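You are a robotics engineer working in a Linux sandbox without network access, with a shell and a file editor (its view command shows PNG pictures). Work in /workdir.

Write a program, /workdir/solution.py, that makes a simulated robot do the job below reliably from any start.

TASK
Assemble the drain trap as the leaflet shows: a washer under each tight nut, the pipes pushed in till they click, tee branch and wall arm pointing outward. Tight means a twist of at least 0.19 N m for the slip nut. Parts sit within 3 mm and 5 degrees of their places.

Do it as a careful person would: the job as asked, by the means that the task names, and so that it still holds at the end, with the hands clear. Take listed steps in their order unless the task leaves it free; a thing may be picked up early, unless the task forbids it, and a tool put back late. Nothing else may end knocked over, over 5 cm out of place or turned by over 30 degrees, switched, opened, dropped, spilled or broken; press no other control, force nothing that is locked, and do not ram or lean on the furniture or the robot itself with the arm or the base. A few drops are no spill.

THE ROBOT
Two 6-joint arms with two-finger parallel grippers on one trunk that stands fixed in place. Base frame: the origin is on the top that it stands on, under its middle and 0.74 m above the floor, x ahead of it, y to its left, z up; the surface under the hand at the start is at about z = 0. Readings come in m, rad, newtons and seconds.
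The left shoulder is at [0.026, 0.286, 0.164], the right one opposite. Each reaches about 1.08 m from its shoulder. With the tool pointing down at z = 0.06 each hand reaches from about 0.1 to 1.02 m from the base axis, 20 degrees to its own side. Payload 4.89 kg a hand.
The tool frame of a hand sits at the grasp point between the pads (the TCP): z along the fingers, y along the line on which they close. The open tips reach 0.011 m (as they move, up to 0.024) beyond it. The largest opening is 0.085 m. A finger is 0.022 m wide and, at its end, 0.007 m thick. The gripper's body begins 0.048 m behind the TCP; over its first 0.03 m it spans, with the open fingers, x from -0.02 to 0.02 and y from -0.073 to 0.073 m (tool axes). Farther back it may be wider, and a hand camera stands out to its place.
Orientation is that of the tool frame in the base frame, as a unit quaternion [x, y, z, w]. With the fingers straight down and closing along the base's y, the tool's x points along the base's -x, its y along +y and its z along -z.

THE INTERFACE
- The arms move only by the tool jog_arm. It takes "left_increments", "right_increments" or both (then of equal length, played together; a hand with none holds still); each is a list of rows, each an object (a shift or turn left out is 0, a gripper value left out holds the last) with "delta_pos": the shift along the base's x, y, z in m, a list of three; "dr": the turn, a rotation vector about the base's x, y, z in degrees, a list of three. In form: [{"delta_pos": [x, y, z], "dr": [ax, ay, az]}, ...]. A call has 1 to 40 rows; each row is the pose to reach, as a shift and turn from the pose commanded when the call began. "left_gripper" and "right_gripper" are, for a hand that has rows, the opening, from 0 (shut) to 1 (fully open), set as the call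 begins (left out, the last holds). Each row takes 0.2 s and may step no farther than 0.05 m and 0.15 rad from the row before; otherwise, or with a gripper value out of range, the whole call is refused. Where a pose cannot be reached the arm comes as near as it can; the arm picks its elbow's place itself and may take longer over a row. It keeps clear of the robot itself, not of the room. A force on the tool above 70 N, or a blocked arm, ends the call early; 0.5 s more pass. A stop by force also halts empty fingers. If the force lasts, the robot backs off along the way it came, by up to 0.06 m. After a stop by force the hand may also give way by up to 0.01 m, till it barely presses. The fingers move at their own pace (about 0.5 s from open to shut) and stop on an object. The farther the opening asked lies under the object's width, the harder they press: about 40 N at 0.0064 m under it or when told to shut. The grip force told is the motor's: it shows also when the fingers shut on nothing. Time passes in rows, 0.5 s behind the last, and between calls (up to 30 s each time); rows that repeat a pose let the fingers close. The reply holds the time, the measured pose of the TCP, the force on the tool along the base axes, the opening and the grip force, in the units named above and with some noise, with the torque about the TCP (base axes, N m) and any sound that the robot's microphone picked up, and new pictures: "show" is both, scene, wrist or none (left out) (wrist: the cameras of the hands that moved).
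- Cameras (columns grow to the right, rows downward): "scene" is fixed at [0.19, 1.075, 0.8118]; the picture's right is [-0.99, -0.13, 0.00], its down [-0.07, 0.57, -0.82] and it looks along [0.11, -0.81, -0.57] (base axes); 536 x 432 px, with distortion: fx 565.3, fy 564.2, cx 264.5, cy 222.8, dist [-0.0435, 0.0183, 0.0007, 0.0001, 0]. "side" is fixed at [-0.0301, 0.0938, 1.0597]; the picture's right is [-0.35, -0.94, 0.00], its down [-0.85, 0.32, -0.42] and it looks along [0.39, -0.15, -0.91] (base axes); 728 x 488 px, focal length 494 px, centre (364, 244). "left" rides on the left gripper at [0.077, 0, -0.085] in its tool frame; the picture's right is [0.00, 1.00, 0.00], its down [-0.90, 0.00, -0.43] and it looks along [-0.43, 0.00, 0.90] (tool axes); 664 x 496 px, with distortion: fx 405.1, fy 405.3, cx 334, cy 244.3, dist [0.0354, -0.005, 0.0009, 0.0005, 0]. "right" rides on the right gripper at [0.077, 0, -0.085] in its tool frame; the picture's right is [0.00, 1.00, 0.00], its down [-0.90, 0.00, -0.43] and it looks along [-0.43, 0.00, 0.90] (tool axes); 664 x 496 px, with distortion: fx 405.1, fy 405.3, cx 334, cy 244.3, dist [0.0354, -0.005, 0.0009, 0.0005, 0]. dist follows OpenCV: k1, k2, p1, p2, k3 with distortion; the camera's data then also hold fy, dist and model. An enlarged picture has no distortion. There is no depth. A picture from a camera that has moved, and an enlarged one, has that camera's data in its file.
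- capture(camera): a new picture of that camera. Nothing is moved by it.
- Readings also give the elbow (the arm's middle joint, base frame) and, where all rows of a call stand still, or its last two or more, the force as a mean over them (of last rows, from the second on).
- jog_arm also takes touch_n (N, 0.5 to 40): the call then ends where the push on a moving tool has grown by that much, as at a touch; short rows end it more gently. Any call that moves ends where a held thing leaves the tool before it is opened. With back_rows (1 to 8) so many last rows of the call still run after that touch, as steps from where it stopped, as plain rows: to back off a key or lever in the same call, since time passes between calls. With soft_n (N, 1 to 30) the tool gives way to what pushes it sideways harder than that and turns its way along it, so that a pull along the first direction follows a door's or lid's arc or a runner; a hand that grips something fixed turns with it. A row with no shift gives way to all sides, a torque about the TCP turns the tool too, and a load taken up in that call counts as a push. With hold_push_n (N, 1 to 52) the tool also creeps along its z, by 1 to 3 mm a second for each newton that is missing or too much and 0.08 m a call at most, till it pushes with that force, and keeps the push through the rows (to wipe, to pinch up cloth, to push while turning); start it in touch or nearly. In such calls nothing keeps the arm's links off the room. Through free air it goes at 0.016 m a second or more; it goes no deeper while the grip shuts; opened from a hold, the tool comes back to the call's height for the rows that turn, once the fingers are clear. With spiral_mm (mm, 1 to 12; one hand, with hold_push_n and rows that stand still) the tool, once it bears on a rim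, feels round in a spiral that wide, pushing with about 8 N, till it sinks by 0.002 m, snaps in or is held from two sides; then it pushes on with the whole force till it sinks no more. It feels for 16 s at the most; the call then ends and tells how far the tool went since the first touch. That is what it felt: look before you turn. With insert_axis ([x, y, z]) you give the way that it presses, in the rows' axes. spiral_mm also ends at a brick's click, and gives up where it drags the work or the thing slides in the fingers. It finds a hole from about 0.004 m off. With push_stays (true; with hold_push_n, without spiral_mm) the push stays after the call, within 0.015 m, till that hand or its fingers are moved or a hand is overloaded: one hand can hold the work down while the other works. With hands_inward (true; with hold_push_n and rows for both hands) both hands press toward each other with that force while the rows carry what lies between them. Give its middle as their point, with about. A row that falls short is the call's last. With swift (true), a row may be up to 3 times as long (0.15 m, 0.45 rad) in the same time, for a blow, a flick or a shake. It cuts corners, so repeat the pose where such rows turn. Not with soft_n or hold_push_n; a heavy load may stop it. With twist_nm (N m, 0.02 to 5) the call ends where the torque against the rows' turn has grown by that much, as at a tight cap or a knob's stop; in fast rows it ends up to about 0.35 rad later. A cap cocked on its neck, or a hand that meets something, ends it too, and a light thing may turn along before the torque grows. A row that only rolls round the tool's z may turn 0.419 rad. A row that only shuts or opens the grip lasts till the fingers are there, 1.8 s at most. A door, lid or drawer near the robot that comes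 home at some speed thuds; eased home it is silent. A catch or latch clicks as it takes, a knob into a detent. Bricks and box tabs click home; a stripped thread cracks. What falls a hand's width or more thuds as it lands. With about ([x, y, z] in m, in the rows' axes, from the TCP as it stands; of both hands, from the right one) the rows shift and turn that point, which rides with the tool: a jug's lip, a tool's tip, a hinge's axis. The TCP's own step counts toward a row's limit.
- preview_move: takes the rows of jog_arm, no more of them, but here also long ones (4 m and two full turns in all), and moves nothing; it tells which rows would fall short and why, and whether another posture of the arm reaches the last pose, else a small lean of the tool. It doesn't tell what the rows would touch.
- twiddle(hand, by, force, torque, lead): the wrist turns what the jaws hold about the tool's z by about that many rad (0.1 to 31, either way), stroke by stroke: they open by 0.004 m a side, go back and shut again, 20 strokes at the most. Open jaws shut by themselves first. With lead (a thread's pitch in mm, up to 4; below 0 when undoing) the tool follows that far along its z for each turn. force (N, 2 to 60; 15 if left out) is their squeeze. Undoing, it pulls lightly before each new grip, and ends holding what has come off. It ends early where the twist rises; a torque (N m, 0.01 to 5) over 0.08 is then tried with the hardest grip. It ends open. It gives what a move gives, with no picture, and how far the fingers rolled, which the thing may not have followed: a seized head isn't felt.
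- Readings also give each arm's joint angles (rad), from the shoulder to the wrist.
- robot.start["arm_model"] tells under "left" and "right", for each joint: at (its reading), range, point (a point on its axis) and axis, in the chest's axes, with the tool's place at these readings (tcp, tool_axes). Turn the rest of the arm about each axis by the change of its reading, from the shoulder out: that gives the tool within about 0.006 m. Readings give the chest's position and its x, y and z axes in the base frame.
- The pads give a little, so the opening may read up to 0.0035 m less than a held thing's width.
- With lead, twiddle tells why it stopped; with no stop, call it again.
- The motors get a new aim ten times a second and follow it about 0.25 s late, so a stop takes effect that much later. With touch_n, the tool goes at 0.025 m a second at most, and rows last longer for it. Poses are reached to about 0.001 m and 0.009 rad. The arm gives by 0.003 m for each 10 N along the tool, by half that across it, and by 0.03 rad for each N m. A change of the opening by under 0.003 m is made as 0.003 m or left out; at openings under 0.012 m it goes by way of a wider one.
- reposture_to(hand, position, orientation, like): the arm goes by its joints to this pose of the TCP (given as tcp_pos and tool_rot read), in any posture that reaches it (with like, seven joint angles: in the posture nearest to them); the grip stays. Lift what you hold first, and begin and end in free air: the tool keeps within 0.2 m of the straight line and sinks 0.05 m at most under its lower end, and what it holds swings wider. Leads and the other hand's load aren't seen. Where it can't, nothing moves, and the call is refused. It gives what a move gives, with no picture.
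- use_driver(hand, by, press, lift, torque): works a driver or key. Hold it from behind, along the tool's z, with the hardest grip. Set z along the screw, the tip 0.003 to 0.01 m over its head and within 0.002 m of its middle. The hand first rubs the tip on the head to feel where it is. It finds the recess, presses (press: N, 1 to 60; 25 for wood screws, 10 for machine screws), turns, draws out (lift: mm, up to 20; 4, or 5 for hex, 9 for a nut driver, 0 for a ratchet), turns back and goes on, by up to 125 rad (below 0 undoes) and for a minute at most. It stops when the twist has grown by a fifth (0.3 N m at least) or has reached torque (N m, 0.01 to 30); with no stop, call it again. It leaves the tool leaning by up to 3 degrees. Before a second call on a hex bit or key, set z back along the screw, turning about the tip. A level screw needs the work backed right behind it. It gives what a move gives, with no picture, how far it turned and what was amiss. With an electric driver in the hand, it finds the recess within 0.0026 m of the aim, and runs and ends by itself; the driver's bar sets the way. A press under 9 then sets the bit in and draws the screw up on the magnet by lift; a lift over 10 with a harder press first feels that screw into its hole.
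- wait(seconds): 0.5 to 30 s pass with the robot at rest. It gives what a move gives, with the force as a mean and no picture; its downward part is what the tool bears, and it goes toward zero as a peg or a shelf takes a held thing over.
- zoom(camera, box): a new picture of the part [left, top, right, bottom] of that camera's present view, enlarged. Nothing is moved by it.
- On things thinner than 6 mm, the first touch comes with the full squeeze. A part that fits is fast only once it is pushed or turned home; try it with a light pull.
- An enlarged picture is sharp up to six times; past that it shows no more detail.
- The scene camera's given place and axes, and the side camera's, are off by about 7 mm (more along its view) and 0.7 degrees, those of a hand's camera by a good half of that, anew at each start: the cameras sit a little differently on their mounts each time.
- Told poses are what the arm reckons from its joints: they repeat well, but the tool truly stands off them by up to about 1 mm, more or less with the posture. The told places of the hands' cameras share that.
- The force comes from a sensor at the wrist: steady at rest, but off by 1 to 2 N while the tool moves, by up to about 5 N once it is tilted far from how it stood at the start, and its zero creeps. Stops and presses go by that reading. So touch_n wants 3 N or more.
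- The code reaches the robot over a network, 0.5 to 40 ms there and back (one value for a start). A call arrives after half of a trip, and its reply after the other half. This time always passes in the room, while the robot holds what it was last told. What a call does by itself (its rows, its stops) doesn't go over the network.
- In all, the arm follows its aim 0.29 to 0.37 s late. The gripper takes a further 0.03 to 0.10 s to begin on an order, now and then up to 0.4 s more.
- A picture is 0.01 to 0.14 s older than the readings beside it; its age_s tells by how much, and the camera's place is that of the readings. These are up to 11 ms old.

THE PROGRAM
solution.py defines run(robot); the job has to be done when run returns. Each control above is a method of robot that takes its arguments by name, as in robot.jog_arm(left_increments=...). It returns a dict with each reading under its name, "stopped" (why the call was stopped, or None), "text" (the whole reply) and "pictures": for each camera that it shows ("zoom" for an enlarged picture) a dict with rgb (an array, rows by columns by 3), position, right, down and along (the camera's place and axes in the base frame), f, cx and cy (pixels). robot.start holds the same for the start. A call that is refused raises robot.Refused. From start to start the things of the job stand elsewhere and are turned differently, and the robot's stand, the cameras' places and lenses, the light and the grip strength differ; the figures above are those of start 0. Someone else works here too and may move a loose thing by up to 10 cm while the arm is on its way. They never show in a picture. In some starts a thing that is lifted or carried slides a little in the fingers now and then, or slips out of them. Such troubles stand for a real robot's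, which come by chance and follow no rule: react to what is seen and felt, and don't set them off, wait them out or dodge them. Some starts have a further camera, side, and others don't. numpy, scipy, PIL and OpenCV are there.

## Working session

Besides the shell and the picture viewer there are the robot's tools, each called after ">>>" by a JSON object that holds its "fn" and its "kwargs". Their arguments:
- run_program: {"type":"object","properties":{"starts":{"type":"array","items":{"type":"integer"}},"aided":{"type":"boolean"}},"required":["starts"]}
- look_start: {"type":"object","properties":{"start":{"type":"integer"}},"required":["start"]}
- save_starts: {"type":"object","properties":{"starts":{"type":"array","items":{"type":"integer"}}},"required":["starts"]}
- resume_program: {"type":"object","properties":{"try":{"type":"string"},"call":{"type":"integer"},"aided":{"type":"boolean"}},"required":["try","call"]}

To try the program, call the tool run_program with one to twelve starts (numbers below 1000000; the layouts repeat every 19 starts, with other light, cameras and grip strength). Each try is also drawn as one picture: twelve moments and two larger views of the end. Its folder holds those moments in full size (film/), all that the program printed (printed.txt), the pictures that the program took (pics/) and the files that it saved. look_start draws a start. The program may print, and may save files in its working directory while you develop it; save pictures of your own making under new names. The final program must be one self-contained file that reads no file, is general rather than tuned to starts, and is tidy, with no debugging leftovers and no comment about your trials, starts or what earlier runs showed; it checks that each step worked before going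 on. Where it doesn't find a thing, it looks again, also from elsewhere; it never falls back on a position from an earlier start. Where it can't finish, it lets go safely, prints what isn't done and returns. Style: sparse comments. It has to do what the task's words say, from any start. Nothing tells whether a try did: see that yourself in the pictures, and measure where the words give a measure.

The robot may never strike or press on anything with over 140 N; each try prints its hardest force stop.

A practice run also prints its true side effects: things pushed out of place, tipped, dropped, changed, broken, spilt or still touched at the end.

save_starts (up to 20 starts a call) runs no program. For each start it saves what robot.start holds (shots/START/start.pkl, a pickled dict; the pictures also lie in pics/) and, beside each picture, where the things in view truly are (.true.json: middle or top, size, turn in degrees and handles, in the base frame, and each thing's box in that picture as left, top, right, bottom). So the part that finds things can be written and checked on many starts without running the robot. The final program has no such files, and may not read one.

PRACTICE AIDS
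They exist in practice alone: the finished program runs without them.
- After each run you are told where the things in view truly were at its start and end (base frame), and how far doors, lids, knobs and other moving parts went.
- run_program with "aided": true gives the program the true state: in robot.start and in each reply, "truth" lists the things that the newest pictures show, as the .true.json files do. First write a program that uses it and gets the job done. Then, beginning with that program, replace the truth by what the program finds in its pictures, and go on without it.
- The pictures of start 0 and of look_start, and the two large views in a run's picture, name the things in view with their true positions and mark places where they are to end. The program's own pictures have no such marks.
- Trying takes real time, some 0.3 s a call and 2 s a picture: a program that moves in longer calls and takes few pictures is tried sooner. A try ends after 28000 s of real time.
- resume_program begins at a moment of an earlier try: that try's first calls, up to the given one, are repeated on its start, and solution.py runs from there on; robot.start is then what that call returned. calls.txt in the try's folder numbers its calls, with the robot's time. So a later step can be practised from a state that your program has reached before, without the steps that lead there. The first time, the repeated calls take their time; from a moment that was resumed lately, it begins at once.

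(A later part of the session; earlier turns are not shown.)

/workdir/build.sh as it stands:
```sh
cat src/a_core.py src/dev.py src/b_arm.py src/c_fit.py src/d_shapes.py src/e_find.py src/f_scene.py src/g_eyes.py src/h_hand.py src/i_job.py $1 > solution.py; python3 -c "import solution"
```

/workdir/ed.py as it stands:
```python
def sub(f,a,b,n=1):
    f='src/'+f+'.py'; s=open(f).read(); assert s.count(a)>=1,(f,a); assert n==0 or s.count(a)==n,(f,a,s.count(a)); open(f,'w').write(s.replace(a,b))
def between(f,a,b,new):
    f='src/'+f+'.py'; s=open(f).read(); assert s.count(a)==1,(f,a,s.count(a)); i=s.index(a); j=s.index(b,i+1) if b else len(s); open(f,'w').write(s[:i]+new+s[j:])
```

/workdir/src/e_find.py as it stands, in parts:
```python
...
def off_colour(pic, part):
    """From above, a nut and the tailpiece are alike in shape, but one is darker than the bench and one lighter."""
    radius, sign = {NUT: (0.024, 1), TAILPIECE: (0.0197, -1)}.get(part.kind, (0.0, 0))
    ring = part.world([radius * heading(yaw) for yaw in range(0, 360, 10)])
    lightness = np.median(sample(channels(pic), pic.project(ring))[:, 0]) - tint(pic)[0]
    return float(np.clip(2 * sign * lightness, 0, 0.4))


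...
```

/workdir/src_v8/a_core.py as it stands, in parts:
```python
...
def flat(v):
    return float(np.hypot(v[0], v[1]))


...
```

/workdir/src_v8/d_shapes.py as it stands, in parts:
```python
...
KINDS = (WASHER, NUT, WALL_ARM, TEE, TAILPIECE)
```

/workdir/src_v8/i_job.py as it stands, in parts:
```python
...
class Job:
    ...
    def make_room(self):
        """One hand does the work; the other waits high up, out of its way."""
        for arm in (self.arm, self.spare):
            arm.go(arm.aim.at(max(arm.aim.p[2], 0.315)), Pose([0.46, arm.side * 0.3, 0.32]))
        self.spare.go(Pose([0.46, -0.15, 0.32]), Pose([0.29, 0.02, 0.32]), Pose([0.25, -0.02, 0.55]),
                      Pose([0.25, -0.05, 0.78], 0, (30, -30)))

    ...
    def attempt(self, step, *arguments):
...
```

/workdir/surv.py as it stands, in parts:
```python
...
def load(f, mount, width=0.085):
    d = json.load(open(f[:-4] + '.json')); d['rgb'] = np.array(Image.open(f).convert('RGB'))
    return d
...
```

```bash
cd /workdir && python3 - <<'EOF'
import json,glob
f=glob.glob('/workdir/shots/*/pics/*scene.true.json')[0]
for t in json.load(open(f))['things'][:14]: print(str(t)[:200])
EOF
cat > x10.py <<'EOF'


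NAMES = dict(zip(KINDS, ('slip washer', 'slip nut', 'wall arm', 'baffle tee', 'tailpiece')))
def run(robot):
    job = Job(robot)
    truth = robot.start.get('truth') or []
    job.make_room()
    job.attempt(job.look_round)
    ratings = [float(l.split()[-1]) for l in open('log.txt') if l.startswith('   ') and l[3] != ' ']
    over = [float(l.split()[-1]) for l in open('log.txt') if 'passed over' in l]
    ds = [min([flat(np.array(t['centre']) - part.middle) for t in truth if NAMES[part.kind] in t['name']], default=9) for part in job.scene.loose]
    print('listed', len(job.scene.loose), 'off', np.array(ds) * 1e3, 'least', min(ratings), 'passed', max(over, default=0), 't%.0f' % job.arm.reply['clock'])
EOF
bash build.sh x10.py
```

```text
{'name': 'clamped trap bend', 'centre': [0.264, -0.029, 0.059], 'size': [0.19, 0.15, 0.118], 'yaw': -13.0, 'tilt': 0, 'foot_top_z': [0.0, 0.118], 'box': [235, 182, 311, 242]}
{'name': 'slip washer', 'centre': [0.231, 0.33, 0.009], 'size': [0.044, 0.044, 0.009], 'yaw': -90.0, 'tilt': 0, 'foot_top_z': [0.004, 0.013], 'box': [256, 292, 274, 307]}
{'name': 'slip washer', 'centre': [0.231, 0.258, 0.009], 'size': [0.044, 0.044, 0.009], 'yaw': -90.0, 'tilt': 0, 'foot_top_z': [0.004, 0.013], 'box': [261, 275, 278, 288]}
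{'name': 'slip washer', 'centre': [0.23, 0.186, 0.009], 'size': [0.044, 0.044, 0.009], 'yaw': -90.0, 'tilt': 0, 'foot_top_z': [0.004, 0.013], 'box': [265, 258, 281, 271]}
{'name': 'slip nut', 'centre': [0.244, -0.223, 0.014], 'size': [0.057, 0.057, 0.02], 'yaw': -101.0, 'tilt': 0, 'foot_top_z': [0.004, 0.024], 'box': [279, 179, 296, 190]}
{'name': 'slip nut', 'centre': [0.229, -0.301, 0.014], 'size': [0.057, 0.057, 0.02], 'yaw': -101.0, 'tilt': 0, 'foot_top_z': [0.004, 0.024], 'box': [286, 168, 303, 181]}
{'name': 'baffle tee', 'centre': [0.324, 0.291, 0.059], 'size': [0.077, 0.05, 0.11], 'yaw': -90.0, 'tilt': 0, 'foot_top_z': [0.004, 0.114], 'box': [220, 245, 243, 285]}
{'name': 'wall arm', 'centre': [0.323, -0.307, 0.059], 'size': [0.154, 0.038, 0.109], 'yaw': -101.0, 'tilt': 0, 'foot_top_z': [0.004, 0.113], 'box': [257, 137, 281, 178]}
{'name': 'slip nut', 'centre': [0.213, -0.378, 0.014], 'size': [0.057, 0.057, 0.02], 'yaw': -101.0, 'tilt': 0, 'foot_top_z': [0.004, 0.024], 'box': [294, 158, 310, 171]}
{'name': 'tailpiece', 'centre': [0.323, 0.187, 0.047], 'size': [0.045, 0.045, 0.085], 'yaw': -90.0, 'tilt': 0, 'foot_top_z': [0.004, 0.089], 'box': [232, 233, 249, 260]}
{'name': 'blue work t-shirt', 'centre': [0.527, 0.099, 0.04], 'corners': [[0.417, 0.18, 0.014], [0.426, -0.005, 0.002], [0.613, 0.002, 0.012], [0.579, 0.195, 0.001]], 'top_z': 0.138, 'own_corners': [[
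{'name': 'drain trap leaflet', 'centre': [0.539, -0.289, 0.133], 'size': [0.42, 0.193, 0.265], 'yaw': -93.0, 'tilt': 0, 'foot_top_z': [0.0, 0.265], 'box': [168, 77, 247, 208]}
{'name': 'slip washer tray', 'centre': [0.279, 0.257, 0.015], 'size': [0.25, 0.2, 0.03], 'yaw': -90.0, 'tilt': 0, 'foot_top_z': [0.0, 0.03], 'box': [204, 249, 294, 318]}
{'name': 'folded work t-shirt', 'centre': [0.529, -0.671, 0.037], 'size': [0.286, 0.372, 0.02], 'yaw': -89.0, 'tilt': 0, 'foot_top_z': [0.028, 0.047], 'box': [238, 128, 274, 137]}
```

>>> {"fn": "run_program", "kwargs": {"starts": [216,107,240,241], "aided": true}}

```text
start 216: the program ran to its end; ended at 105 s after 108 calls; force stops 0; side effects: none; picture: runs/058_start216/film.png
truly, at the start (base frame, m): clamped trap bend middle [0.186, -0.02, 0.059], turned 49.0 degrees; slip washer middle [0.242, 0.322, 0.009], turned -90.0 degrees; slip washer middle [0.242, 0.25, 0.009], turned -90.0 degrees; slip washer middle [0.242, 0.178, 0.009], turned -90.0 degrees; slip nut middle [0.23, -0.236, 0.014], turned -98.0 degrees; slip nut middle [0.22, -0.314, 0.014], turned -98.0 degrees; baffle tee middle [0.335, 0.284, 0.059], turned -90.0 degrees; wall arm middle [0.314, -0.315, 0.059], turned -98.0 degrees; slip nut middle [0.209, -0.392, 0.014], turned -98.0 degrees; tailpiece middle [0.335, 0.18, 0.047], turned -90.0 degrees; drain trap leaflet middle [0.512, -0.293, 0.133], turned -93.0 degrees; blue work t-shirt middle [0.527, 0.099, 0.04], its own corners (two of the hem, then the upper outer ends) [[0.41, 0.109, 0.002], [0.538, 0.117, 0.002], [0.426, -0.005, 0.002], [0.454, 0.169, 0.001]], the middle of its top edge [0.661, 0.075, 0.005], 13% lying open; slip washer tray middle [0.29,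 0.25, 0.015], turned -90.0 degrees
truly, at the end (base frame, m): clamped trap bend middle [0.186, -0.02, 0.059], turned 49.0 degrees; slip washer middle [0.242, 0.322, 0.009], turned -90.0 degrees; slip washer middle [0.242, 0.25, 0.009], turned -90.0 degrees; slip washer middle [0.242, 0.178, 0.009], turned -90.0 degrees; slip nut middle [0.23, -0.236, 0.014], turned -98.0 degrees; slip nut middle [0.22, -0.314, 0.014], turned -98.0 degrees; baffle tee middle [0.335, 0.284, 0.059], turned -90.0 degrees; wall arm middle [0.314, -0.315, 0.059], turned -98.0 degrees; slip nut middle [0.209, -0.392, 0.014], turned -98.0 degrees; tailpiece middle [0.335, 0.18, 0.047], turned -90.0 degrees; slip washer tray middle [0.29, 0.25, 0.015], turned -90.0 degrees; grinding chamber leaflet middle [0.629, -0.115, 0.813], turned -90.0 degrees; blue work t-shirt middle [0.527, 0.099, 0.04], its own corners (two of the hem, then the upper outer ends) [[0.41, 0.109, 0.002], [0.538, 0.117, 0.002], [0.426, -0.005, 0.002], [0.454, 0.169, 0.001]], the middle of its top edge [0.661, 0.075, 0.005], 13% lying open
listed 9 off [7.5 1.9 1.3 1.6 1.8 1.6 1.  1.6 1.6] least 1.7 passed 0.99 t99

start 107: the program ran to its end; ended at 108 s after 112 calls; force stops 0; side effects: none; picture: runs/058_start107/film.png
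truly, at the start (base frame, m): clamped trap bend middle [0.172, -0.064, 0.059], turned 61.0 degrees; slip washer middle [0.181, 0.276, 0.009], turned -91.0 degrees; slip washer middle [0.179, 0.204, 0.009], turned -91.0 degrees; slip washer middle [0.178, 0.132, 0.009], turned -91.0 degrees; slip nut middle [0.191, -0.275, 0.014], turned -84.0 degrees; slip nut middle [0.199, -0.354, 0.014], turned -84.0 degrees; baffle tee middle [0.273, 0.236, 0.059], turned -91.0 degrees; wall arm middle [0.291, -0.332, 0.059], turned -84.0 degrees; slip nut middle [0.208, -0.432, 0.014], turned -84.0 degrees; tailpiece middle [0.271, 0.132, 0.047], turned -91.0 degrees; blue work t-shirt middle [0.477, 0.049, 0.04], its own corners (two of the hem, then the upper outer ends) [[0.36, 0.059, 0.002], [0.488, 0.067, 0.002], [0.377, -0.055, 0.002], [0.404, 0.119, 0.001]], the middle of its top edge [0.611, 0.025, 0.005], 13% lying open; folded work t-shirt middle [0.479, -0.721, 0.037], turned -89.0 degrees; folded work t-shirt middle [0.496, -0.716, 0.017], turned -91.0 degrees; shirt board middle [0.485, -0.717, 0.004], turned -90.0 degrees; drain trap leaflet middle [0.493, -0.334, 0.133], turned -93.0 degrees
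truly, at the end (base frame, m): clamped trap bend middle [0.172, -0.064, 0.059], turned 61.0 degrees; slip washer middle [0.181, 0.276, 0.009], turned -91.0 degrees; slip washer middle [0.179, 0.204, 0.009], turned -91.0 degrees; slip washer middle [0.178, 0.132, 0.009], turned -91.0 degrees; slip nut middle [0.191, -0.275, 0.014], turned -84.0 degrees; slip nut middle [0.199, -0.354, 0.014], turned -84.0 degrees; baffle tee middle [0.273, 0.236, 0.059], turned -91.0 degrees; wall arm middle [0.291, -0.332, 0.059], turned -84.0 degrees; slip nut middle [0.208, -0.432, 0.014], turned -84.0 degrees; tailpiece middle [0.271, 0.132, 0.047], turned -91.0 degrees; slip washer tray middle [0.227, 0.203, 0.015], turned -91.0 degrees; grinding chamber leaflet middle [0.579, -0.165, 0.813], turned -90.0 degrees; blue work t-shirt middle [0.477, 0.049, 0.04], its own corners (two of the hem, then the upper outer ends) [[0.36, 0.059, 0.002], [0.488, 0.067, 0.002], [0.377, -0.055, 0.002], [0.404, 0.119, 0.001]], the middle of its top edge [0.611, 0.025, 0.005], 13% lying open
listed 9 off [1.6 2.1 8.7 1.5 1.4 1.6 1.1 1.4 1.6] least 1.38 passed 0 t103

start 240: the program ran to its end; ended at 108 s after 112 calls; force stops 0; side effects: none; picture: runs/058_start240/film.png
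truly, at the start (base frame, m): clamped trap bend middle [0.172, -0.064, 0.059], turned 61.0 degrees; slip washer middle [0.181, 0.276, 0.009], turned -91.0 degrees; slip washer middle [0.179, 0.204, 0.009], turned -91.0 degrees; slip washer middle [0.178, 0.132, 0.009], turned -91.0 degrees; slip nut middle [0.191, -0.275, 0.014], turned -84.0 degrees; slip nut middle [0.199, -0.354, 0.014], turned -84.0 degrees; baffle tee middle [0.273, 0.236, 0.059], turned -91.0 degrees; wall arm middle [0.291, -0.332, 0.059], turned -84.0 degrees; slip nut middle [0.208, -0.432, 0.014], turned -84.0 degrees; tailpiece middle [0.271, 0.132, 0.047], turned -91.0 degrees; blue work t-shirt middle [0.477, 0.049, 0.04], its own corners (two of the hem, then the upper outer ends) [[0.36, 0.059, 0.002], [0.488, 0.067, 0.002], [0.377, -0.055, 0.002], [0.404, 0.119, 0.001]], the middle of its top edge [0.611, 0.025, 0.005], 13% lying open; folded work t-shirt middle [0.479, -0.721, 0.037], turned -89.0 degrees; folded work t-shirt middle [0.496, -0.716, 0.017], turned -91.0 degrees; shirt board middle [0.485, -0.717, 0.004], turned -90.0 degrees; slip washer tray middle [0.227, 0.203, 0.015], turned -91.0 degrees; drain trap leaflet middle [0.493, -0.334, 0.133], turned -93.0 degrees
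truly, at the end (base frame, m): clamped trap bend middle [0.172, -0.064, 0.059], turned 61.0 degrees; slip washer middle [0.181, 0.276, 0.009], turned -91.0 degrees; slip washer middle [0.179, 0.204, 0.009], turned -91.0 degrees; slip washer middle [0.178, 0.132, 0.009], turned -91.0 degrees; slip nut middle [0.191, -0.275, 0.014], turned -84.0 degrees; slip nut middle [0.199, -0.354, 0.014], turned -84.0 degrees; baffle tee middle [0.273, 0.236, 0.059], turned -91.0 degrees; wall arm middle [0.291, -0.332, 0.059], turned -84.0 degrees; slip nut middle [0.208, -0.432, 0.014], turned -84.0 degrees; tailpiece middle [0.271, 0.132, 0.047], turned -91.0 degrees; slip washer tray middle [0.227, 0.203, 0.015], turned -91.0 degrees; grinding chamber leaflet middle [0.579, -0.165, 0.813], turned -90.0 degrees; blue work t-shirt middle [0.477, 0.049, 0.04], its own corners (two of the hem, then the upper outer ends) [[0.36, 0.059, 0.002], [0.488, 0.067, 0.002], [0.377, -0.055, 0.002], [0.404, 0.119, 0.001]], the middle of its top edge [0.611, 0.025, 0.005], 13% lying open
listed 9 off [ 0.9 10.   1.1  2.3  2.1  1.7  1.3  1.6  2.3] least 1.54 passed 1.15 t102

start 241: the program ran to its end; ended at 110 s after 115 calls; force stops 0; side effects: none; picture: runs/058_start241/film.png
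truly, at the start (base frame, m): clamped trap bend middle [0.217, -0.081, 0.059], turned -13.0 degrees; slip washer middle [0.202, 0.278, 0.009], turned -87.0 degrees; slip washer middle [0.207, 0.206, 0.009], turned -87.0 degrees; slip washer middle [0.211, 0.134, 0.009], turned -87.0 degrees; slip nut middle [0.196, -0.271, 0.014], turned -86.0 degrees; slip nut middle [0.202, -0.35, 0.014], turned -86.0 degrees; baffle tee middle [0.297, 0.245, 0.059], turned -87.0 degrees; wall arm middle [0.295, -0.33, 0.059], turned -86.0 degrees; slip nut middle [0.208, -0.428, 0.014], turned -86.0 degrees; tailpiece middle [0.303, 0.141, 0.047], turned -87.0 degrees; folded work t-shirt middle [0.479, -0.721, 0.037], turned -89.0 degrees; folded work t-shirt middle [0.496, -0.716, 0.017], turned -91.0 degrees; shirt board middle [0.485, -0.717, 0.004], turned -90.0 degrees; blue work t-shirt middle [0.477, 0.049, 0.04], its own corners (two of the hem, then the upper outer ends) [[0.36, 0.059, 0.002], [0.488, 0.067, 0.002], [0.377, -0.055, 0.002], [0.404, 0.119, 0.001]], the middle of its top edge [0.611, 0.025, 0.005], 13% lying open; slip washer tray middle [0.254, 0.209, 0.015], turned -87.0 degrees; drain trap leaflet middle [0.493, -0.336, 0.133], turned -85.0 degrees
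truly, at the end (base frame, m): clamped trap bend middle [0.217, -0.081, 0.059], turned -13.0 degrees; slip washer middle [0.202, 0.278, 0.009], turned -87.0 degrees; slip washer middle [0.207, 0.206, 0.009], turned -87.0 degrees; slip washer middle [0.211, 0.134, 0.009], turned -87.0 degrees; slip nut middle [0.196, -0.271, 0.014], turned -86.0 degrees; slip nut middle [0.202, -0.35, 0.014], turned -86.0 degrees; baffle tee middle [0.297, 0.245, 0.059], turned -87.0 degrees; wall arm middle [0.295, -0.33, 0.059], turned -86.0 degrees; slip nut middle [0.208, -0.428, 0.014], turned -86.0 degrees; tailpiece middle [0.303, 0.141, 0.047], turned -87.0 degrees; slip washer tray middle [0.254, 0.209, 0.015], turned -87.0 degrees; grinding chamber leaflet middle [0.579, -0.165, 0.813], turned -90.0 degrees; blue work t-shirt middle [0.477, 0.049, 0.04], its own corners (two of the hem, then the upper outer ends) [[0.36, 0.059, 0.002], [0.488, 0.067, 0.002], [0.377, -0.055, 0.002], [0.404, 0.119, 0.001]], the middle of its top edge [0.611, 0.025, 0.005], 13% lying open
listed 9 off [ 1.3 10.9  1.4  0.9  1.2  1.2  1.4  2.2  1.8] least 1.83 passed 1.05 t104
```

```bash
cd /workdir && for r in 058_start216 058_start107 058_start240; do echo $r; grep -E '^   [a-z]|passed' runs/$r/log.txt; done; echo; grep -E '^     (\?|view)' runs/058_start107/log.txt
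```

```text
058_start216
   wall arm [ 322.7 -255.6   96.3] y-97.4 t0.0 s0.99 1.96
   tailpiece [334.  181.6  90.9] y-0.0 t0.0 s0.98 1.94
   washer [241.8 179.3  15. ] y-0.0 t0.0 s0.95 1.88
   washer [240.6 250.8  15.2] y-0.0 t0.0 s0.97 1.87
   washer [240.8 323.4  14.6] y-0.0 t0.0 s0.93 1.84
   slip nut [ 210.6 -392.1   23.4] y-0.0 t0.0 s0.94 1.83
   slip nut [ 220.8 -313.4   22.8] y-0.0 t0.0 s0.97 1.80
   slip nut [ 229.8 -234.4   23.3] y0.0 t0.0 s0.90 1.78
   tee [334.4 271.9 115.9] y90.5 t0.0 s0.87 1.70
    passed over tailpiece [ 245.4 -238.9   91.8] y0.0 t0.0 s0.99 0.99
    passed over tailpiece [ 211.8 -368.8   91.5] y-0.0 t0.0 s0.93 0.83
    passed over tailpiece [ 228.7 -367.2   91.6] y-0.0 t0.0 s0.80 0.72
    passed over slip nut [338.9 220.5  23.2] y-0.0 t0.0 s0.61 0.53
058_start107
   tailpiece [269.9 133.1  89.5] y-0.0 t0.0 s0.99 1.97
   washer [180.  277.8  15. ] y0.0 t0.0 s0.99 1.92
   wall arm [ 283.8 -273.6   96. ] y-83.9 t0.0 s0.98 1.92
   washer [176.6 132.6  12.6] y0.0 t0.0 s0.96 1.91
   washer [178.  205.   13.5] y0.0 t0.0 s0.95 1.90
   slip nut [ 189.4 -274.8   22.6] y0.0 t0.0 s0.97 1.89
   slip nut [ 198.  -353.9   22.9] y-0.0 t0.0 s0.94 1.83
   tee [271.5 223.1 114.9] y89.0 t0.0 s0.93 1.77
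   slip nut [ 206.5 -432.6   23.7] y-0.0 t0.0 s0.92 1.38
058_start240
   tailpiece [271.8 131.5  90.1] y-0.0 t0.0 s0.99 1.97
   wall arm [ 285.9 -274.6   96. ] y-83.7 t0.0 s0.98 1.95
   washer [180.7 274.9  14.1] y-0.0 t0.0 s0.98 1.94
   washer [179.  129.9  13. ] y0.0 t0.0 s0.98 1.93
   washer [180.2 202.4  13.9] y-0.0 t0.0 s0.97 1.92
   slip nut [ 199.8 -355.6   22.8] y-0.0 t0.0 s0.95 1.90
   slip nut [ 191.6 -276.1   22.8] y0.0 t0.0 s0.96 1.88
   tee [273.6 221.2 114.8] y89.2 t0.0 s0.92 1.77
   slip nut [ 209.  -434.    23.1] y0.0 t0.0 s0.92 1.54
    passed over wall arm [ 299.2 -393.1   97.3] y96.2 t0.0 s0.63 1.15
    passed over wall arm [ 299.3 -393.3   97.4] y96.2 t0.0 s0.63 1.15
    passed over tailpiece [ 212.8 -224.1   90.7] y-0.0 t0.0 s0.58 0.48

     view (-170, 0.25)
     ? washer [176.6 132.6  12.6] y0.0 t0.0 s0.96 -0.00
     ? washer [179.1 277.1  13.4] y0.0 t0.0 s0.93 -0.00
     ? washer [178.  205.   13.5] y0.0 t0.0 s0.95 -0.00
     ? slip nut [260.9 104.6  20.4] y0.0 t0.0 s0.61 0.40
     ? slip nut [262.4 219.3  23.7] y0.0 t0.0 s0.25 0.00
     ? slip nut [181.4 136.9  23. ] y-0.0 t0.0 s0.26 0.00
     ? slip nut [184.9 276.1  20.5] y0.0 t0.0 s0.31 0.00
     ? slip nut [184.8 207.9  21.6] y0.0 t0.0 s0.33 0.00
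     ? slip nut [269.  130.1  21.8] y-0.0 t0.0 s0.36 0.00
     ? tee [271.5 223.1 114.9] y89.0 t0.0 s0.93 -0.00
     ? tailpiece [269.9 133.1  89.5] y-0.0 t0.0 s0.99 0.00
     ? tailpiece [203.6 272.3  87.1] y0.0 t0.0 s0.30 0.40
     ? tailpiece [268.5 222.1  88.9] y0.0 t0.0 s0.31 0.39
     ? tailpiece [275.7 152.   88.1] y0.0 t0.0 s0.37 0.40
     ? washer [177.5 133.5  14.6] y0.0 t0.0 s0.95 -0.00
     ? washer [180.  277.8  15. ] y0.0 t0.0 s0.99 -0.00
     ? washer [178.8 205.6  15.1] y0.0 t0.0 s0.95 -0.00
     ? slip nut [259.1 101.3  19.7] y0.0 t0.0 s0.21 0.00
     ? tee [272.  223.7 115.6] y88.9 t0.0 s0.84 -0.00
     ? tailpiece [270.5 133.7  90.8] y-0.0 t0.0 s0.98 0.00
     view (-170, 0.0)
     ? slip nut [261.7 162.2  22.7] y0.0 t0.0 s0.60 0.40
     ? slip nut [ 189.3 -273.9   23.5] y0.0 t0.0 s0.79 0.00
     ? slip nut [184.6 196.9  22.6] y-0.0 t0.0 s0.36 0.00
     ? slip nut [181.5 128.6  25.3] y-0.0 t0.0 s0.27 0.00
     ? tailpiece [ 211.1 -223.    90.3] y-0.0 t0.0 s0.79 0.40
     ? tailpiece [202.8 110.5  87.2] y0.0 t0.0 s0.37 0.40
     ? slip nut [ 188.8 -273.9   22.7] y0.0 t0.0 s0.93 0.00
     ? tailpiece [ 212.6 -220.5   90. ] y-0.0 t0.0 s0.10 0.13
     view (-170, -0.27)
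     ? slip nut [ 197.4 -352.9   22.6] y-0.0 t0.0 s0.89 0.00
     ? slip nut [ 206.4 -430.7   25. ] y0.0 t0.0 s0.54 0.00
     ? wall arm [ 296.8 -391.9   97.4] y96.0 t0.0 s0.50 0.00
     ? wall arm [ 284.  -272.4   96.2] y-83.9 t0.0 s0.94 -0.00
     ? wall arm [ 299.7 -418.2   97.2] y96.1 t0.0 s0.50 -0.00
     ? tailpiece [ 211.2 -271.6   91.7] y-0.0 t0.0 s0.98 0.40
     ? tailpiece [ 218.  -336.    91.2] y0.0 t0.0 s0.89 0.40
     ? tailpiece [ 224.8 -401.    89.9] y0.0 t0.0 s0.48 0.40
     ? tailpiece [184.2 -76.1  88.8] y-0.0 t0.0 s0.12 0.21
     ? slip nut [ 189.4 -274.8   22.6] y0.0 t0.0 s0.97 0.00
     ? tailpiece [ 208.2 -220.2   90.7] y-0.0 t0.0 s0.12 0.08
     ? slip nut [ 198.  -353.9   22.9] y-0.0 t0.0 s0.94 0.00
     ? wall arm [ 283.8 -273.6   96. ] y-83.9 t0.0 s0.98 0.00
     ? tailpiece [ 208.8 -274.4   92.1] y-0.0 t0.0 s0.13 0.40
     ? tailpiece [ 215.8 -338.8   91.7] y0.0 t0.0 s0.09 0.40
     view (0, -0.27)
     ? slip nut [ 206.5 -432.6   23.7] y-0.0 t0.0 s0.92 0.00
     ? wall arm [ 292.9 -366.    98.1] y95.5 t0.0 s0.32 0.00
     ? wall arm [ 293.5 -363.9   97.1] y96.3 t0.0 s0.40 0.00
     ? tailpiece [ 194.9 -272.9   91.9] y0.0 t0.0 s1.00 0.11
     ? tailpiece [ 201.8 -337.2   92. ] y0.0 t0.0 s0.98 0.39
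     ? tailpiece [ 208.8 -401.3   92.5] y-0.0 t0.0 s0.91 0.40
     ? tailpiece [ 274.5 -272.    89. ] y-0.0 t0.0 s0.23 0.40
     ? slip nut [259.3 101.2  19.2] y0.0 t0.0 s0.11 0.00
     ? slip nut [263.6 163.1  23. ] y0.0 t0.0 s0.04 0.00
     ? tailpiece [ 208.5 -222.1   90. ] y-0.0 t0.0 s0.11 0.40
     view (0, 0.0)
     ? slip nut [282.1 161.8  21.6] y0.0 t0.0 s0.58 0.40
     ? slip nut [180.4 196.8  17.7] y0.0 t0.0 s0.26 0.00
     ? slip nut [179.4 126.2  22.5] y0.0 t0.0 s0.29 0.00
     ? tailpiece [187.3 162.1  85.3] y0.0 t0.0 s0.23 0.40
     ? slip nut [261.2 103.2  21. ] y0.0 t0.0 s0.09 0.00
     ? slip nut [262.7 165.8  21.8] y0.0 t0.0 s0.10 0.00
     ? slip nut [282.5 163.5  21.3] y0.0 t0.0 s0.13 0.00
     view (0, 0.25)
     ? slip nut [281.5 104.9  21.4] y0.0 t0.0 s0.59 0.40
     ? slip nut [282.8 220.2  26.5] y-0.0 t0.0 s0.25 0.00
     ? slip nut [179.9 138.4  23.2] y0.0 t0.0 s0.32 0.00
     ? slip nut [271.3 129.8  23.1] y-0.0 t0.0 s0.39 0.00
     ? tailpiece [271.9 225.6  90.2] y-0.0 t0.0 s0.35 0.16
     ? tailpiece [261.8 151.5  87.8] y0.0 t0.0 s0.39 0.40
```

```bash
cd /workdir && python3 - <<'EOF'
from ed import *
sub('e_find', "return float(np.clip(2 * sign * lightness, 0, 0.4))", "return float(np.clip(2 * sign * (lightness - 0.05), 0, 0.4))")
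EOF
bash build.sh; cat log.sh
```

```text
# log.sh run [pattern]
for d in runs/$1_start*; do echo "#### $d"; cat $(find $d -name log.txt) $d/printed.txt | grep -E "${2:-TROUBLE|SLIP|TRUTH|  ! |examined|spiral|hidden|END|Stopped|Error|laid}" | cut -c1-${W:-150} | head -${N:-45}; done
```

>>> {"fn": "run_program", "kwargs": {"starts": [216,250,251,252,253]}}

```text
start 216: the program ran to its end; ended at 737 s after 397 calls; force stops 0; side effects: none; picture: runs/059_start216/film.png
truly, at the start (base frame, m): clamped trap bend middle [0.186, -0.02, 0.059], turned 49.0 degrees; slip washer middle [0.242, 0.322, 0.009], turned -90.0 degrees; slip washer middle [0.242, 0.25, 0.009], turned -90.0 degrees; slip washer middle [0.242, 0.178, 0.009], turned -90.0 degrees; slip nut middle [0.23, -0.236, 0.014], turned -98.0 degrees; slip nut middle [0.22, -0.314, 0.014], turned -98.0 degrees; baffle tee middle [0.335, 0.284, 0.059], turned -90.0 degrees; wall arm middle [0.314, -0.315, 0.059], turned -98.0 degrees; slip nut middle [0.209, -0.392, 0.014], turned -98.0 degrees; tailpiece middle [0.335, 0.18, 0.047], turned -90.0 degrees; drain trap leaflet middle [0.512, -0.293, 0.133], turned -93.0 degrees; blue work t-shirt middle [0.527, 0.099, 0.04], its own corners (two of the hem, then the upper outer ends) [[0.41, 0.109, 0.002], [0.538, 0.117, 0.002], [0.426, -0.005, 0.002], [0.454, 0.169, 0.001]], the middle of its top edge [0.661, 0.075, 0.005], 13% lying open; slip washer tray middle [0.29, 0.25, 0.015], turned -90.0 degrees
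truly, at the end (base frame, m): clamped trap bend middle [0.185, -0.019, 0.059], turned 48.0 degrees; slip washer middle [0.154, -0.054, 0.206], turned -110.0 degrees; slip washer middle [0.215, 0.015, 0.12], turned -110.0 degrees; slip washer middle [0.154, -0.054, 0.12], turned -110.0 degrees; slip nut middle [0.154, -0.054, 0.117], turned -92.0 degrees; slip nut middle [0.215, 0.015, 0.117], turned -112.0 degrees; baffle tee middle [0.145, -0.064, 0.149], turned 50.0 degrees; wall arm middle [0.254, 0.058, 0.149], turned 48.0 degrees; slip nut middle [0.154, -0.054, 0.203], turned -11.0 degrees; tailpiece middle [0.154, -0.054, 0.223], turned -78.0 degrees; slip washer tray middle [0.29, 0.25, 0.015], turned -90.0 degrees; blue work t-shirt middle [0.527, 0.099, 0.04], its own corners (two of the hem, then the upper outer ends) [[0.41, 0.109, 0.002], [0.538, 0.117, 0.002], [0.426, -0.005, 0.002], [0.454, 0.169, 0.001]], the middle of its top edge [0.661, 0.075, 0.005], 13% lying open; grinding chamber leaflet middle [0.629, -0.115, 0.813], turned -90.0 degrees

start 250: the program ran to its end; ended at 742 s after 405 calls; force stops 0; side effects: none; picture: runs/059_start250/film.png
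truly, at the start (base frame, m): clamped trap bend middle [0.264, -0.029, 0.059], turned -13.0 degrees; slip washer middle [0.231, 0.33, 0.009], turned -90.0 degrees; slip washer middle [0.231, 0.258, 0.009], turned -90.0 degrees; slip washer middle [0.23, 0.186, 0.009], turned -90.0 degrees; slip nut middle [0.244, -0.223, 0.014], turned -101.0 degrees; slip nut middle [0.229, -0.301, 0.014], turned -101.0 degrees; baffle tee middle [0.324, 0.291, 0.059], turned -90.0 degrees; wall arm middle [0.323, -0.307, 0.059], turned -101.0 degrees; slip nut middle [0.213, -0.378, 0.014], turned -101.0 degrees; tailpiece middle [0.323, 0.187, 0.047], turned -90.0 degrees; blue work t-shirt middle [0.527, 0.099, 0.04], its own corners (two of the hem, then the upper outer ends) [[0.41, 0.109, 0.002], [0.538, 0.117, 0.002], [0.426, -0.005, 0.002], [0.454, 0.169, 0.001]], the middle of its top edge [0.661, 0.075, 0.005], 13% lying open; drain trap leaflet middle [0.539, -0.289, 0.133], turned -93.0 degrees; slip washer tray middle [0.279, 0.257, 0.015], turned -90.0 degrees; folded work t-shirt middle [0.529, -0.671, 0.037], turned -89.0 degrees
truly, at the end (base frame, m): clamped trap bend middle [0.264, -0.028, 0.059], turned -14.0 degrees; slip washer middle [0.219, -0.017, 0.206], turned -110.0 degrees; slip washer middle [0.309, -0.038, 0.12], turned -110.0 degrees; slip washer middle [0.219, -0.017, 0.12], turned -91.0 degrees; slip nut middle [0.308, -0.038, 0.117], turned -95.0 degrees; slip nut middle [0.219, -0.017, 0.117], turned -96.0 degrees; baffle tee middle [0.206, -0.014, 0.149], turned -14.0 degrees; wall arm middle [0.365, -0.052, 0.149], turned -13.0 degrees; slip nut middle [0.219, -0.017, 0.203], turned -15.0 degrees; tailpiece middle [0.219, -0.017,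 0.223], turned -82.0 degrees; slip washer tray middle [0.279, 0.257, 0.015], turned -90.0 degrees; blue work t-shirt middle [0.527, 0.099, 0.04], its own corners (two of the hem, then the upper outer ends) [[0.41, 0.109, 0.002], [0.538, 0.117, 0.002], [0.426, -0.005, 0.002], [0.454, 0.169, 0.001]], the middle of its top edge [0.661, 0.075, 0.005], 13% lying open; grinding chamber leaflet middle [0.629, -0.115, 0.813], turned -90.0 degrees

start 251: the program ran to its end; ended at 486 s after 740 calls; force stops 0; side effects: none; picture: runs/059_start251/film.png
truly, at the start (base frame, m): clamped trap bend middle [0.17, -0.09, 0.059], turned 2.0 degrees; slip washer middle [0.197, 0.277, 0.009], turned -88.0 degrees; slip washer middle [0.199, 0.205, 0.009], turned -88.0 degrees; slip washer middle [0.201, 0.133, 0.009], turned -88.0 degrees; slip nut middle [0.201, -0.289, 0.014], turned -86.0 degrees; slip nut middle [0.206, -0.368, 0.014], turned -86.0 degrees; baffle tee middle [0.291, 0.241, 0.059], turned -88.0 degrees; wall arm middle [0.299, -0.349, 0.059], turned -86.0 degrees; slip nut middle [0.212, -0.446, 0.014], turned -86.0 degrees; tailpiece middle [0.294, 0.138, 0.047], turned -88.0 degrees; blue work t-shirt middle [0.477, 0.049, 0.04], its own corners (two of the hem, then the upper outer ends) [[0.36, 0.059, 0.002], [0.488, 0.067, 0.002], [0.377, -0.055, 0.002], [0.404, 0.119, 0.001]], the middle of its top edge [0.611, 0.025, 0.005], 13% lying open; folded work t-shirt middle [0.479, -0.721, 0.037], turned -89.0 degrees; folded work t-shirt middle [0.496, -0.716, 0.017], turned -91.0 degrees; shirt board middle [0.485, -0.717, 0.004], turned -90.0 degrees; drain trap leaflet middle [0.484, -0.338, 0.133], turned -92.0 degrees
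truly, at the end (base frame, m): clamped trap bend middle [0.169, -0.089, 0.059], turned 1.0 degrees; slip washer middle [0.197, 0.277, 0.009], turned -88.0 degrees; slip washer middle [0.216, -0.088, 0.12], turned -109.0 degrees; slip washer middle [0.124, -0.09, 0.12], turned -89.0 degrees; slip nut middle [0.123, -0.09, 0.117], turned -80.0 degrees; slip nut middle [0.272, -0.382, 0.014], turned -89.0 degrees; baffle tee middle [0.291, 0.241, 0.059], turned -88.0 degrees; wall arm middle [0.299, -0.349, 0.059], turned -86.0 degrees; slip nut middle [0.212, -0.446, 0.014], turned -86.0 degrees; tailpiece middle [0.294, 0.138, 0.047], turned -88.0 degrees; slip washer tray middle [0.247, 0.206, 0.015], turned -88.0 degrees; grinding chamber leaflet middle [0.579, -0.165, 0.813], turned -90.0 degrees; blue work t-shirt middle [0.477, 0.049, 0.04], its own corners (two of the hem, then the upper outer ends) [[0.36, 0.059, 0.002], [0.488, 0.067, 0.002], [0.377, -0.055, 0.002], [0.404, 0.119, 0.001]], the middle of its top edge [0.611, 0.025, 0.005], 13% lying open
Stopped: the place is out of reach. Not done: nut on B, tee, room for the wall arm, wall arm, washer on the tee, nut on the tee, tailpiece.

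start 252: the program ran to its end; ended at 726 s after 396 calls; force stops 0; side effects: none; picture: runs/059_start252/film.png
truly, at the start (base frame, m): clamped trap bend middle [0.309, -0.004, 0.059], turned -91.0 degrees; slip washer middle [0.231, 0.331, 0.009], turned -94.0 degrees; slip washer middle [0.226, 0.259, 0.009], turned -94.0 degrees; slip washer middle [0.221, 0.188, 0.009], turned -94.0 degrees; slip nut middle [0.236, -0.244, 0.014], turned -92.0 degrees; slip nut middle [0.233, -0.323, 0.014], turned -92.0 degrees; baffle tee middle [0.321, 0.286, 0.059], turned -94.0 degrees; wall arm middle [0.327, -0.315, 0.059], turned -92.0 degrees; slip nut middle [0.23, -0.402, 0.014], turned -92.0 degrees; tailpiece middle [0.314, 0.183, 0.047], turned -94.0 degrees; drain trap leaflet middle [0.523, -0.295, 0.133], turned -88.0 degrees; blue work t-shirt middle [0.527, 0.098, 0.04], its own corners (two of the hem, then the upper outer ends) [[0.41, 0.108, 0.002], [0.538, 0.117, 0.002], [0.426, -0.006, 0.002], [0.454, 0.169, 0.001]], the middle of its top edge [0.661, 0.074, 0.005], 13% lying open; slip nut tray middle [0.277, -0.325, 0.038], turned -92.0 degrees
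truly, at the end (base frame, m): clamped trap bend middle [0.307, -0.003, 0.059], turned -90.0 degrees; slip washer middle [0.308, 0.043, 0.206], turned -134.0 degrees; slip washer middle [0.306, -0.049, 0.12], turned -114.0 degrees; slip nut middle [0.307, 0.043, 0.117], turned -87.0 degrees; slip nut middle [0.307, -0.049, 0.117], turned -105.0 degrees; baffle tee middle [0.307, 0.057, 0.149], turned -91.0 degrees; wall arm middle [0.307, -0.107, 0.149], turned -90.0 degrees; slip nut middle [0.307, 0.043, 0.203], turned -126.0 degrees; tailpiece middle [0.307, 0.043, 0.223], turned -91.0 degrees; slip washer tray middle [0.274, 0.256, 0.015], turned -94.0 degrees; blue work t-shirt middle [0.527, 0.098, 0.04], its own corners (two of the hem, then the upper outer ends) [[0.41, 0.108, 0.002], [0.538, 0.117, 0.002], [0.426, -0.006, 0.002], [0.454, 0.169, 0.001]], the middle of its top edge [0.661, 0.074, 0.005], 13% lying open; grinding chamber leaflet middle [0.629, -0.115, 0.813], turned -90.0 degrees

start 253: the program ran to its end; ended at 748 s after 394 calls; force stops 0; side effects: none; picture: runs/059_start253/film.png
truly, at the start (base frame, m): clamped trap bend middle [0.212, -0.051, 0.059], turned 94.0 degrees; slip washer middle [0.25, 0.291, 0.009], turned -90.0 degrees; slip washer middle [0.25, 0.219, 0.009], turned -90.0 degrees; slip washer middle [0.251, 0.147, 0.009], turned -90.0 degrees; slip nut middle [0.234, -0.249, 0.014], turned -92.0 degrees; slip nut middle [0.232, -0.328, 0.014], turned -92.0 degrees; baffle tee middle [0.343, 0.253, 0.059], turned -90.0 degrees; wall arm middle [0.326, -0.319, 0.059], turned -92.0 degrees; slip nut middle [0.23, -0.407, 0.014], turned -92.0 degrees; tailpiece middle [0.344, 0.15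, 0.047], turned -90.0 degrees; drain trap leaflet middle [0.516, -0.32, 0.133], turned -96.0 degrees; blue work t-shirt middle [0.527, 0.049, 0.04], its own corners (two of the hem, then the upper outer ends) [[0.41, 0.059, 0.002], [0.538, 0.067, 0.002], [0.427, -0.055, 0.002], [0.454, 0.119, 0.001]], the middle of its top edge [0.661, 0.025, 0.005], 13% lying open; slip washer tray middle [0.298, 0.219, 0.015], turned -90.0 degrees; slip nut tray middle [0.276, -0.329, 0.038], turned -92.0 degrees
truly, at the end (base frame, m): clamped trap bend middle [0.211, -0.05, 0.059], turned 93.0 degrees; slip washer middle [0.213, -0.096, 0.206], turned -129.0 degrees; slip washer middle [0.208, -0.004, 0.12], turned -110.0 degrees; slip washer middle [0.214, -0.096, 0.12], turned -90.0 degrees; slip nut middle [0.213, -0.096, 0.117], turned -88.0 degrees; slip nut middle [0.208, -0.004, 0.117], turned -105.0 degrees; baffle tee middle [0.214, -0.109, 0.149], turned 94.0 degrees; wall arm middle [0.205, 0.054, 0.149], turned 93.0 degrees; slip nut middle [0.213, -0.096, 0.203], turned -105.0 degrees; tailpiece middle [0.213, -0.096, 0.223], turned -83.0 degrees; slip washer tray middle [0.298, 0.219, 0.015], turned -90.0 degrees; blue work t-shirt middle [0.527, 0.049, 0.04], its own corners (two of the hem, then the upper outer ends) [[0.41, 0.059, 0.002], [0.538, 0.067, 0.002], [0.427, -0.055, 0.002], [0.454, 0.119, 0.001]], the middle of its top edge [0.661, 0.025, 0.005], 13% lying open; grinding chamber leaflet middle [0.629, -0.165, 0.813], turned -90.0 degrees
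```

```bash
cd /workdir && sed -n '/== nut on B/,$p' runs/059_start251/log.txt | cut -c1-210 | head -50; grep -E '^   [a-z]' runs/059_start251/log.txt
```

```text
== nut on B t301 real 229
take slip nut [ 206.2 -366.7  159.3] y60.3 l[-0.1  0.4] part [ 207.  -366.2   22.6] y-0.0 t0.0 s0.88
 short 10.184879705586368 [0.8 1.1 3.8] [-0.06, -0.06, 0.04]
take slip nut [ 208.2 -366.6  156.7] y59.9 l[ 0. -0.] part [ 207.  -366.2   22.6] y-0.0 t0.0 s0.00
TROUBLE t318 the slip nut is not to be found
  glance slip nut 1 [ 206.5 -367.2   21.6] y-0.0 t0.0 s0.93 -> [ 174.6 -385.7   29.6] y138.1 t97.0 s0.48
  examined slip nut [ 175.8 -386.9   56.4] y136.6 t96.6 s0.24
  glance slip nut 2 [134.1 -76.6  28. ] y0.0 t0.0 s0.00 -> [ 173.9 -127.5   48.2] y136.2 t114.2 s0.59
  glance slip nut 2 [ 257.2 -380.6   28. ] y0.0 t0.0 s0.00 -> [ 250.3 -391.1   -3.1] y-107.8 t83.0 s0.34
  glance slip nut 1 [ 136.6 -169.5   28. ] y0.0 t0.0 s0.00 -> [ 138.8 -144.9   29.8] y152.1 t76.1 s0.63
  glance slip nut 1 [  88.8 -410.8   28. ] y0.0 t0.0 s0.00 -> [  78.3 -394.3   -2.9] y-171.5 t91.1 s0.01
  examined slip nut [ 136.6 -160.2   18.1] y-93.4 t74.4 s0.12
  examined slip nut [ 171.9 -128.2   38.8] y90.3 t91.8 s0.33
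  glance slip nut 2 [ 126.5 -105.6   28. ] y0.0 t0.0 s0.00 -> [172.7 -71.   73.3] y147.7 t100.8 s0.41
  glance slip nut 1 [ 186.2 -118.6   24.1] y-0.0 t0.0 s0.32 -> [ 195.8 -113.7   54. ] y-45.8 t30.8 s0.30
  glance slip nut 2 [ 147.1 -103.    28. ] y0.0 t0.0 s0.00 -> [174.2 -57.7  92.9] y-164.2 t93.2 s0.33
  glance slip nut 1 [201.2 270.2  24.2] y0.0 t0.0 s0.30 -> [196.9 293.6  -6.8] y84.2 t3.9 s0.06
  glance slip nut 1 [ 267.8 -375.6   28. ] y0.0 t0.0 s0.00 -> [ 272.7 -381.    23.7] y-61.2 t0.8 s0.71
  glance slip nut 2 [149.7 -81.5  28. ] y0.0 t0.0 s0.00 -> [ 178.1 -147.4   89.2] y110.4 t114.5 s0.59
  glance slip nut 1 [ 106.9 -169.5   28. ] y0.0 t0.0 s0.00 -> [ 124.9 -155.8   49. ] y137.7 t74.9 s0.56
  examined slip nut [ 272.7 -380.6   24.9] y-61.2 t1.1 s0.58
  no [ 209.9 -325.5  101.2] y-170.0 l[  5.2 -29.5] cost 221.3 left hand would fall short: row 13, 14, 15, 16, 17 (row 13: the arm would meet the other arm; short by 0.025 m and 0.0 rad; no clear posture reaches
  no [ 232.5 -453.5  101.2] y-170.0 l[  5.2 -29.5] cost 236.1 left hand would fall short: row 13, 14, 15, 16, 17 (row 13: the arm would meet the other arm; short by 0.025 m and 0.0 rad; no clear posture reaches
  no [ 194.9 -350.2  101.2] y-150.0 l[ 15. -26.] cost 426.4 left hand would fall short: row 8, 9, 10, 11, 12, 13, 14, 15, 16 (row 8: the arm would meet the robot's body; short by 0.006 m and 0.035 rad; no clear
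  no [ 209.9 -435.4  101.2] y-190.0 l[ -5.2 -29.5] cost 435.9 left hand would fall short: row 15, 18, 19 (row 15: the arm would meet the other arm; short by 0.009 m and 0.0 rad; no clear posture reaches the las
  no [ 209.9 -325.5  101.2] y10.0 l[  5.2 -29.5] cost 582.3 left hand would fall short: row 9, 10, 11, 12, 13, 14, 15 (row 9: the arm would meet the other arm; short by 0.037 m and 0.122 rad; no clear posture r
  no [ 232.5 -453.5  101.2] y10.0 l[  5.2 -29.5] cost 614.2 left hand would fall short: row 9, 10, 11, 12, 13, 14, 15 (row 9: the arm would meet the other arm; short by 0.037 m and 0.122 rad; no clear posture r
  no [ 162.5 -340.3  101.2] y-20.0 l[-10.3 -28.2] cost 628.7 left hand would fall short: row 12, 13 (row 12: the arm would meet the robot's body; short by 0.062 m and 0.0 rad; no clear posture reaches the last 
  no [ 162.5 -340.3  101.2] y-200.0 l[-10.3 -28.2] cost 630.7 left hand would fall short: row 19, 20 (row 19: the arm would meet the other arm; short by 0.031 m and 0.0 rad; no clear posture reaches the last po
  no [ 209.9 -435.4  101.2] y-10.0 l[ -5.2 -29.5] cost 910.5 left hand would fall short: row 7, 8, 9, 10, 11, 12, 13 (row 7: the arm would meet the other arm; short by 0.021 m and 0.052 rad; no clear posture re
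  no [ 194.9 -350.2  101.2] y30.0 l[ 15. -26.] cost 921.1 left hand would fall short: row 8, 9, 10, 11, 12, 13, 14, 15, 16 (row 8: the arm would meet the robot's body; short by 0.006 m and 0.035 rad; no clear
  no [ 155.4 -380.4  101.2] y-180.0 l[  0. -30.] cost 1431.6 left hand would fall short: row 14, 15, 16, 17, 18 (row 14: the arm would meet the other arm; short by 0.027 m and 0.0 rad; no clear posture reaches 
  no [ 155.4 -380.4  101.2] y0.0 l[ -0. -30.] cost 1607.7 left hand would fall short: row 8, 9, 10, 11, 12, 13, 14 (row 8: the arm would meet the other arm; short by 0.036 m and 0.105 rad; no clear posture re
  no [ 192.5 -328.5   88.4] y-170.0 l[  7.3 -41.4] cost 1830.9 left hand would fall short: row 11, 12, 13, 14, 15, 16, 17, 18 (row 11: the arm would meet the robot's body; short by 0.029 m and 0.14 rad; no clea
  no [ 215.1 -456.5   88.4] y-170.0 l[  7.3 -41.4] cost 1891.0 left hand would fall short: row 11, 12, 13, 14, 15, 16, 17, 18 (row 11: the arm would meet the robot's body; short by 0.029 m and 0.14 rad; no clea
TROUBLE t437 the place is out of reach
  no [ 209.9 -325.5  101.2] y-170.0 l[  5.2 -29.5] cost 221.3 left hand would fall short: row 13, 14, 15, 16, 17 (row 13: the arm would meet the other arm; short by 0.025 m and 0.0 rad; no clear posture reaches
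  no [ 232.5 -453.5  101.2] y-170.0 l[  5.2 -29.5] cost 236.1 left hand would fall short: row 13, 14, 15, 16, 17 (row 13: the arm would meet the other arm; short by 0.025 m and 0.0 rad; no clear posture reaches
  no [ 194.9 -350.2  101.2] y-150.0 l[ 15. -26.] cost 426.4 left hand would fall short: row 8, 9, 10, 11, 12, 13, 14, 15, 16 (row 8: the arm would meet the robot's body; short by 0.006 m and 0.035 rad; no clear
  no [ 209.9 -435.4  101.2] y-190.0 l[ -5.2 -29.5] cost 435.9 left hand would fall short: row 15, 18, 19 (row 15: the arm would meet the other arm; short by 0.009 m and 0.0 rad; no clear posture reaches the las
  no [ 209.9 -325.5  101.2] y10.0 l[  5.2 -29.5] cost 582.3 left hand would fall short: row 9, 10, 11, 12, 13, 14, 15 (row 9: the arm would meet the other arm; short by 0.037 m and 0.122 rad; no clear posture r
  no [ 232.5 -453.5  101.2] y10.0 l[  5.2 -29.5] cost 614.2 left hand would fall short: row 9, 10, 11, 12, 13, 14, 15 (row 9: the arm would meet the other arm; short by 0.037 m and 0.122 rad; no clear posture r
  no [ 162.5 -340.3  101.2] y-20.0 l[-10.3 -28.2] cost 628.7 left hand would fall short: row 12, 13 (row 12: the arm would meet the robot's body; short by 0.062 m and 0.0 rad; no clear posture reaches the last 
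  no [ 162.5 -340.3  101.2] y-200.0 l[-10.3 -28.2] cost 630.7 left hand would fall short: row 19, 20 (row 19: the arm would meet the other arm; short by 0.031 m and 0.0 rad; no clear posture reaches the last po
  no [ 209.9 -435.4  101.2] y-10.0 l[ -5.2 -29.5] cost 910.5 left hand would fall short: row 7, 8, 9, 10, 11, 12, 13 (row 7: the arm would meet the other arm; short by 0.021 m and 0.052 rad; no clear posture re
  no [ 194.9 -350.2  101.2] y30.0 l[ 15. -26.] cost 921.1 left hand would fall short: row 8, 9, 10, 11, 12, 13, 14, 15, 16 (row 8: the arm would meet the robot's body; short by 0.005 m and 0.035 rad; no clear
  no [ 155.4 -380.4  101.2] y-180.0 l[  0. -30.] cost 1431.6 left hand would fall short: row 14, 15, 16, 17, 18 (row 14: the arm would meet the other arm; short by 0.027 m and 0.0 rad; no clear posture reaches 
  no [ 155.4 -380.4  101.2] y0.0 l[ -0. -30.] cost 1607.7 left hand would fall short: row 8, 9, 10, 11, 12, 13, 14 (row 8: the arm would meet the other arm; short by 0.035 m and 0.105 rad; no clear posture re
  no [ 192.5 -328.5   88.4] y-170.0 l[  7.3 -41.4] cost 1830.9 left hand would fall short: row 11, 12, 13, 14, 15, 16, 17, 18 (row 11: the arm would meet the robot's body; short by 0.029 m and 0.14 rad; no clea
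  no [ 215.1 -456.5   88.4] y-170.0 l[  7.3 -41.4] cost 1891.0 left hand would fall short: row 11, 12, 13, 14, 15, 16, 17, 18 (row 11: the arm would meet the robot's body; short by 0.029 m and 0.14 rad; no clea
   washer [198.  279.   13.7] y0.0 t0.0 s0.99 1.92
   washer [199.9 206.7  14.2] y0.0 t0.0 s0.97 1.91
   wall arm [ 295.5 -290.2   95.5] y-86.3 t0.0 s0.96 1.90
   washer [201.4 134.8  13.7] y0.0 t0.0 s0.95 1.89
   slip nut [ 201.3 -287.8   21.6] y0.0 t0.0 s0.99 1.86
   tailpiece [294.4 138.5  90.3] y-0.0 t0.0 s0.99 1.86
   slip nut [ 206.5 -367.2   21.6] y-0.0 t0.0 s0.93 1.83
   tee [291.4 229.  114.4] y91.4 t0.0 s0.89 1.76
   slip nut [ 211.7 -446.2   22.6] y0.0 t0.0 s0.92 1.62
```

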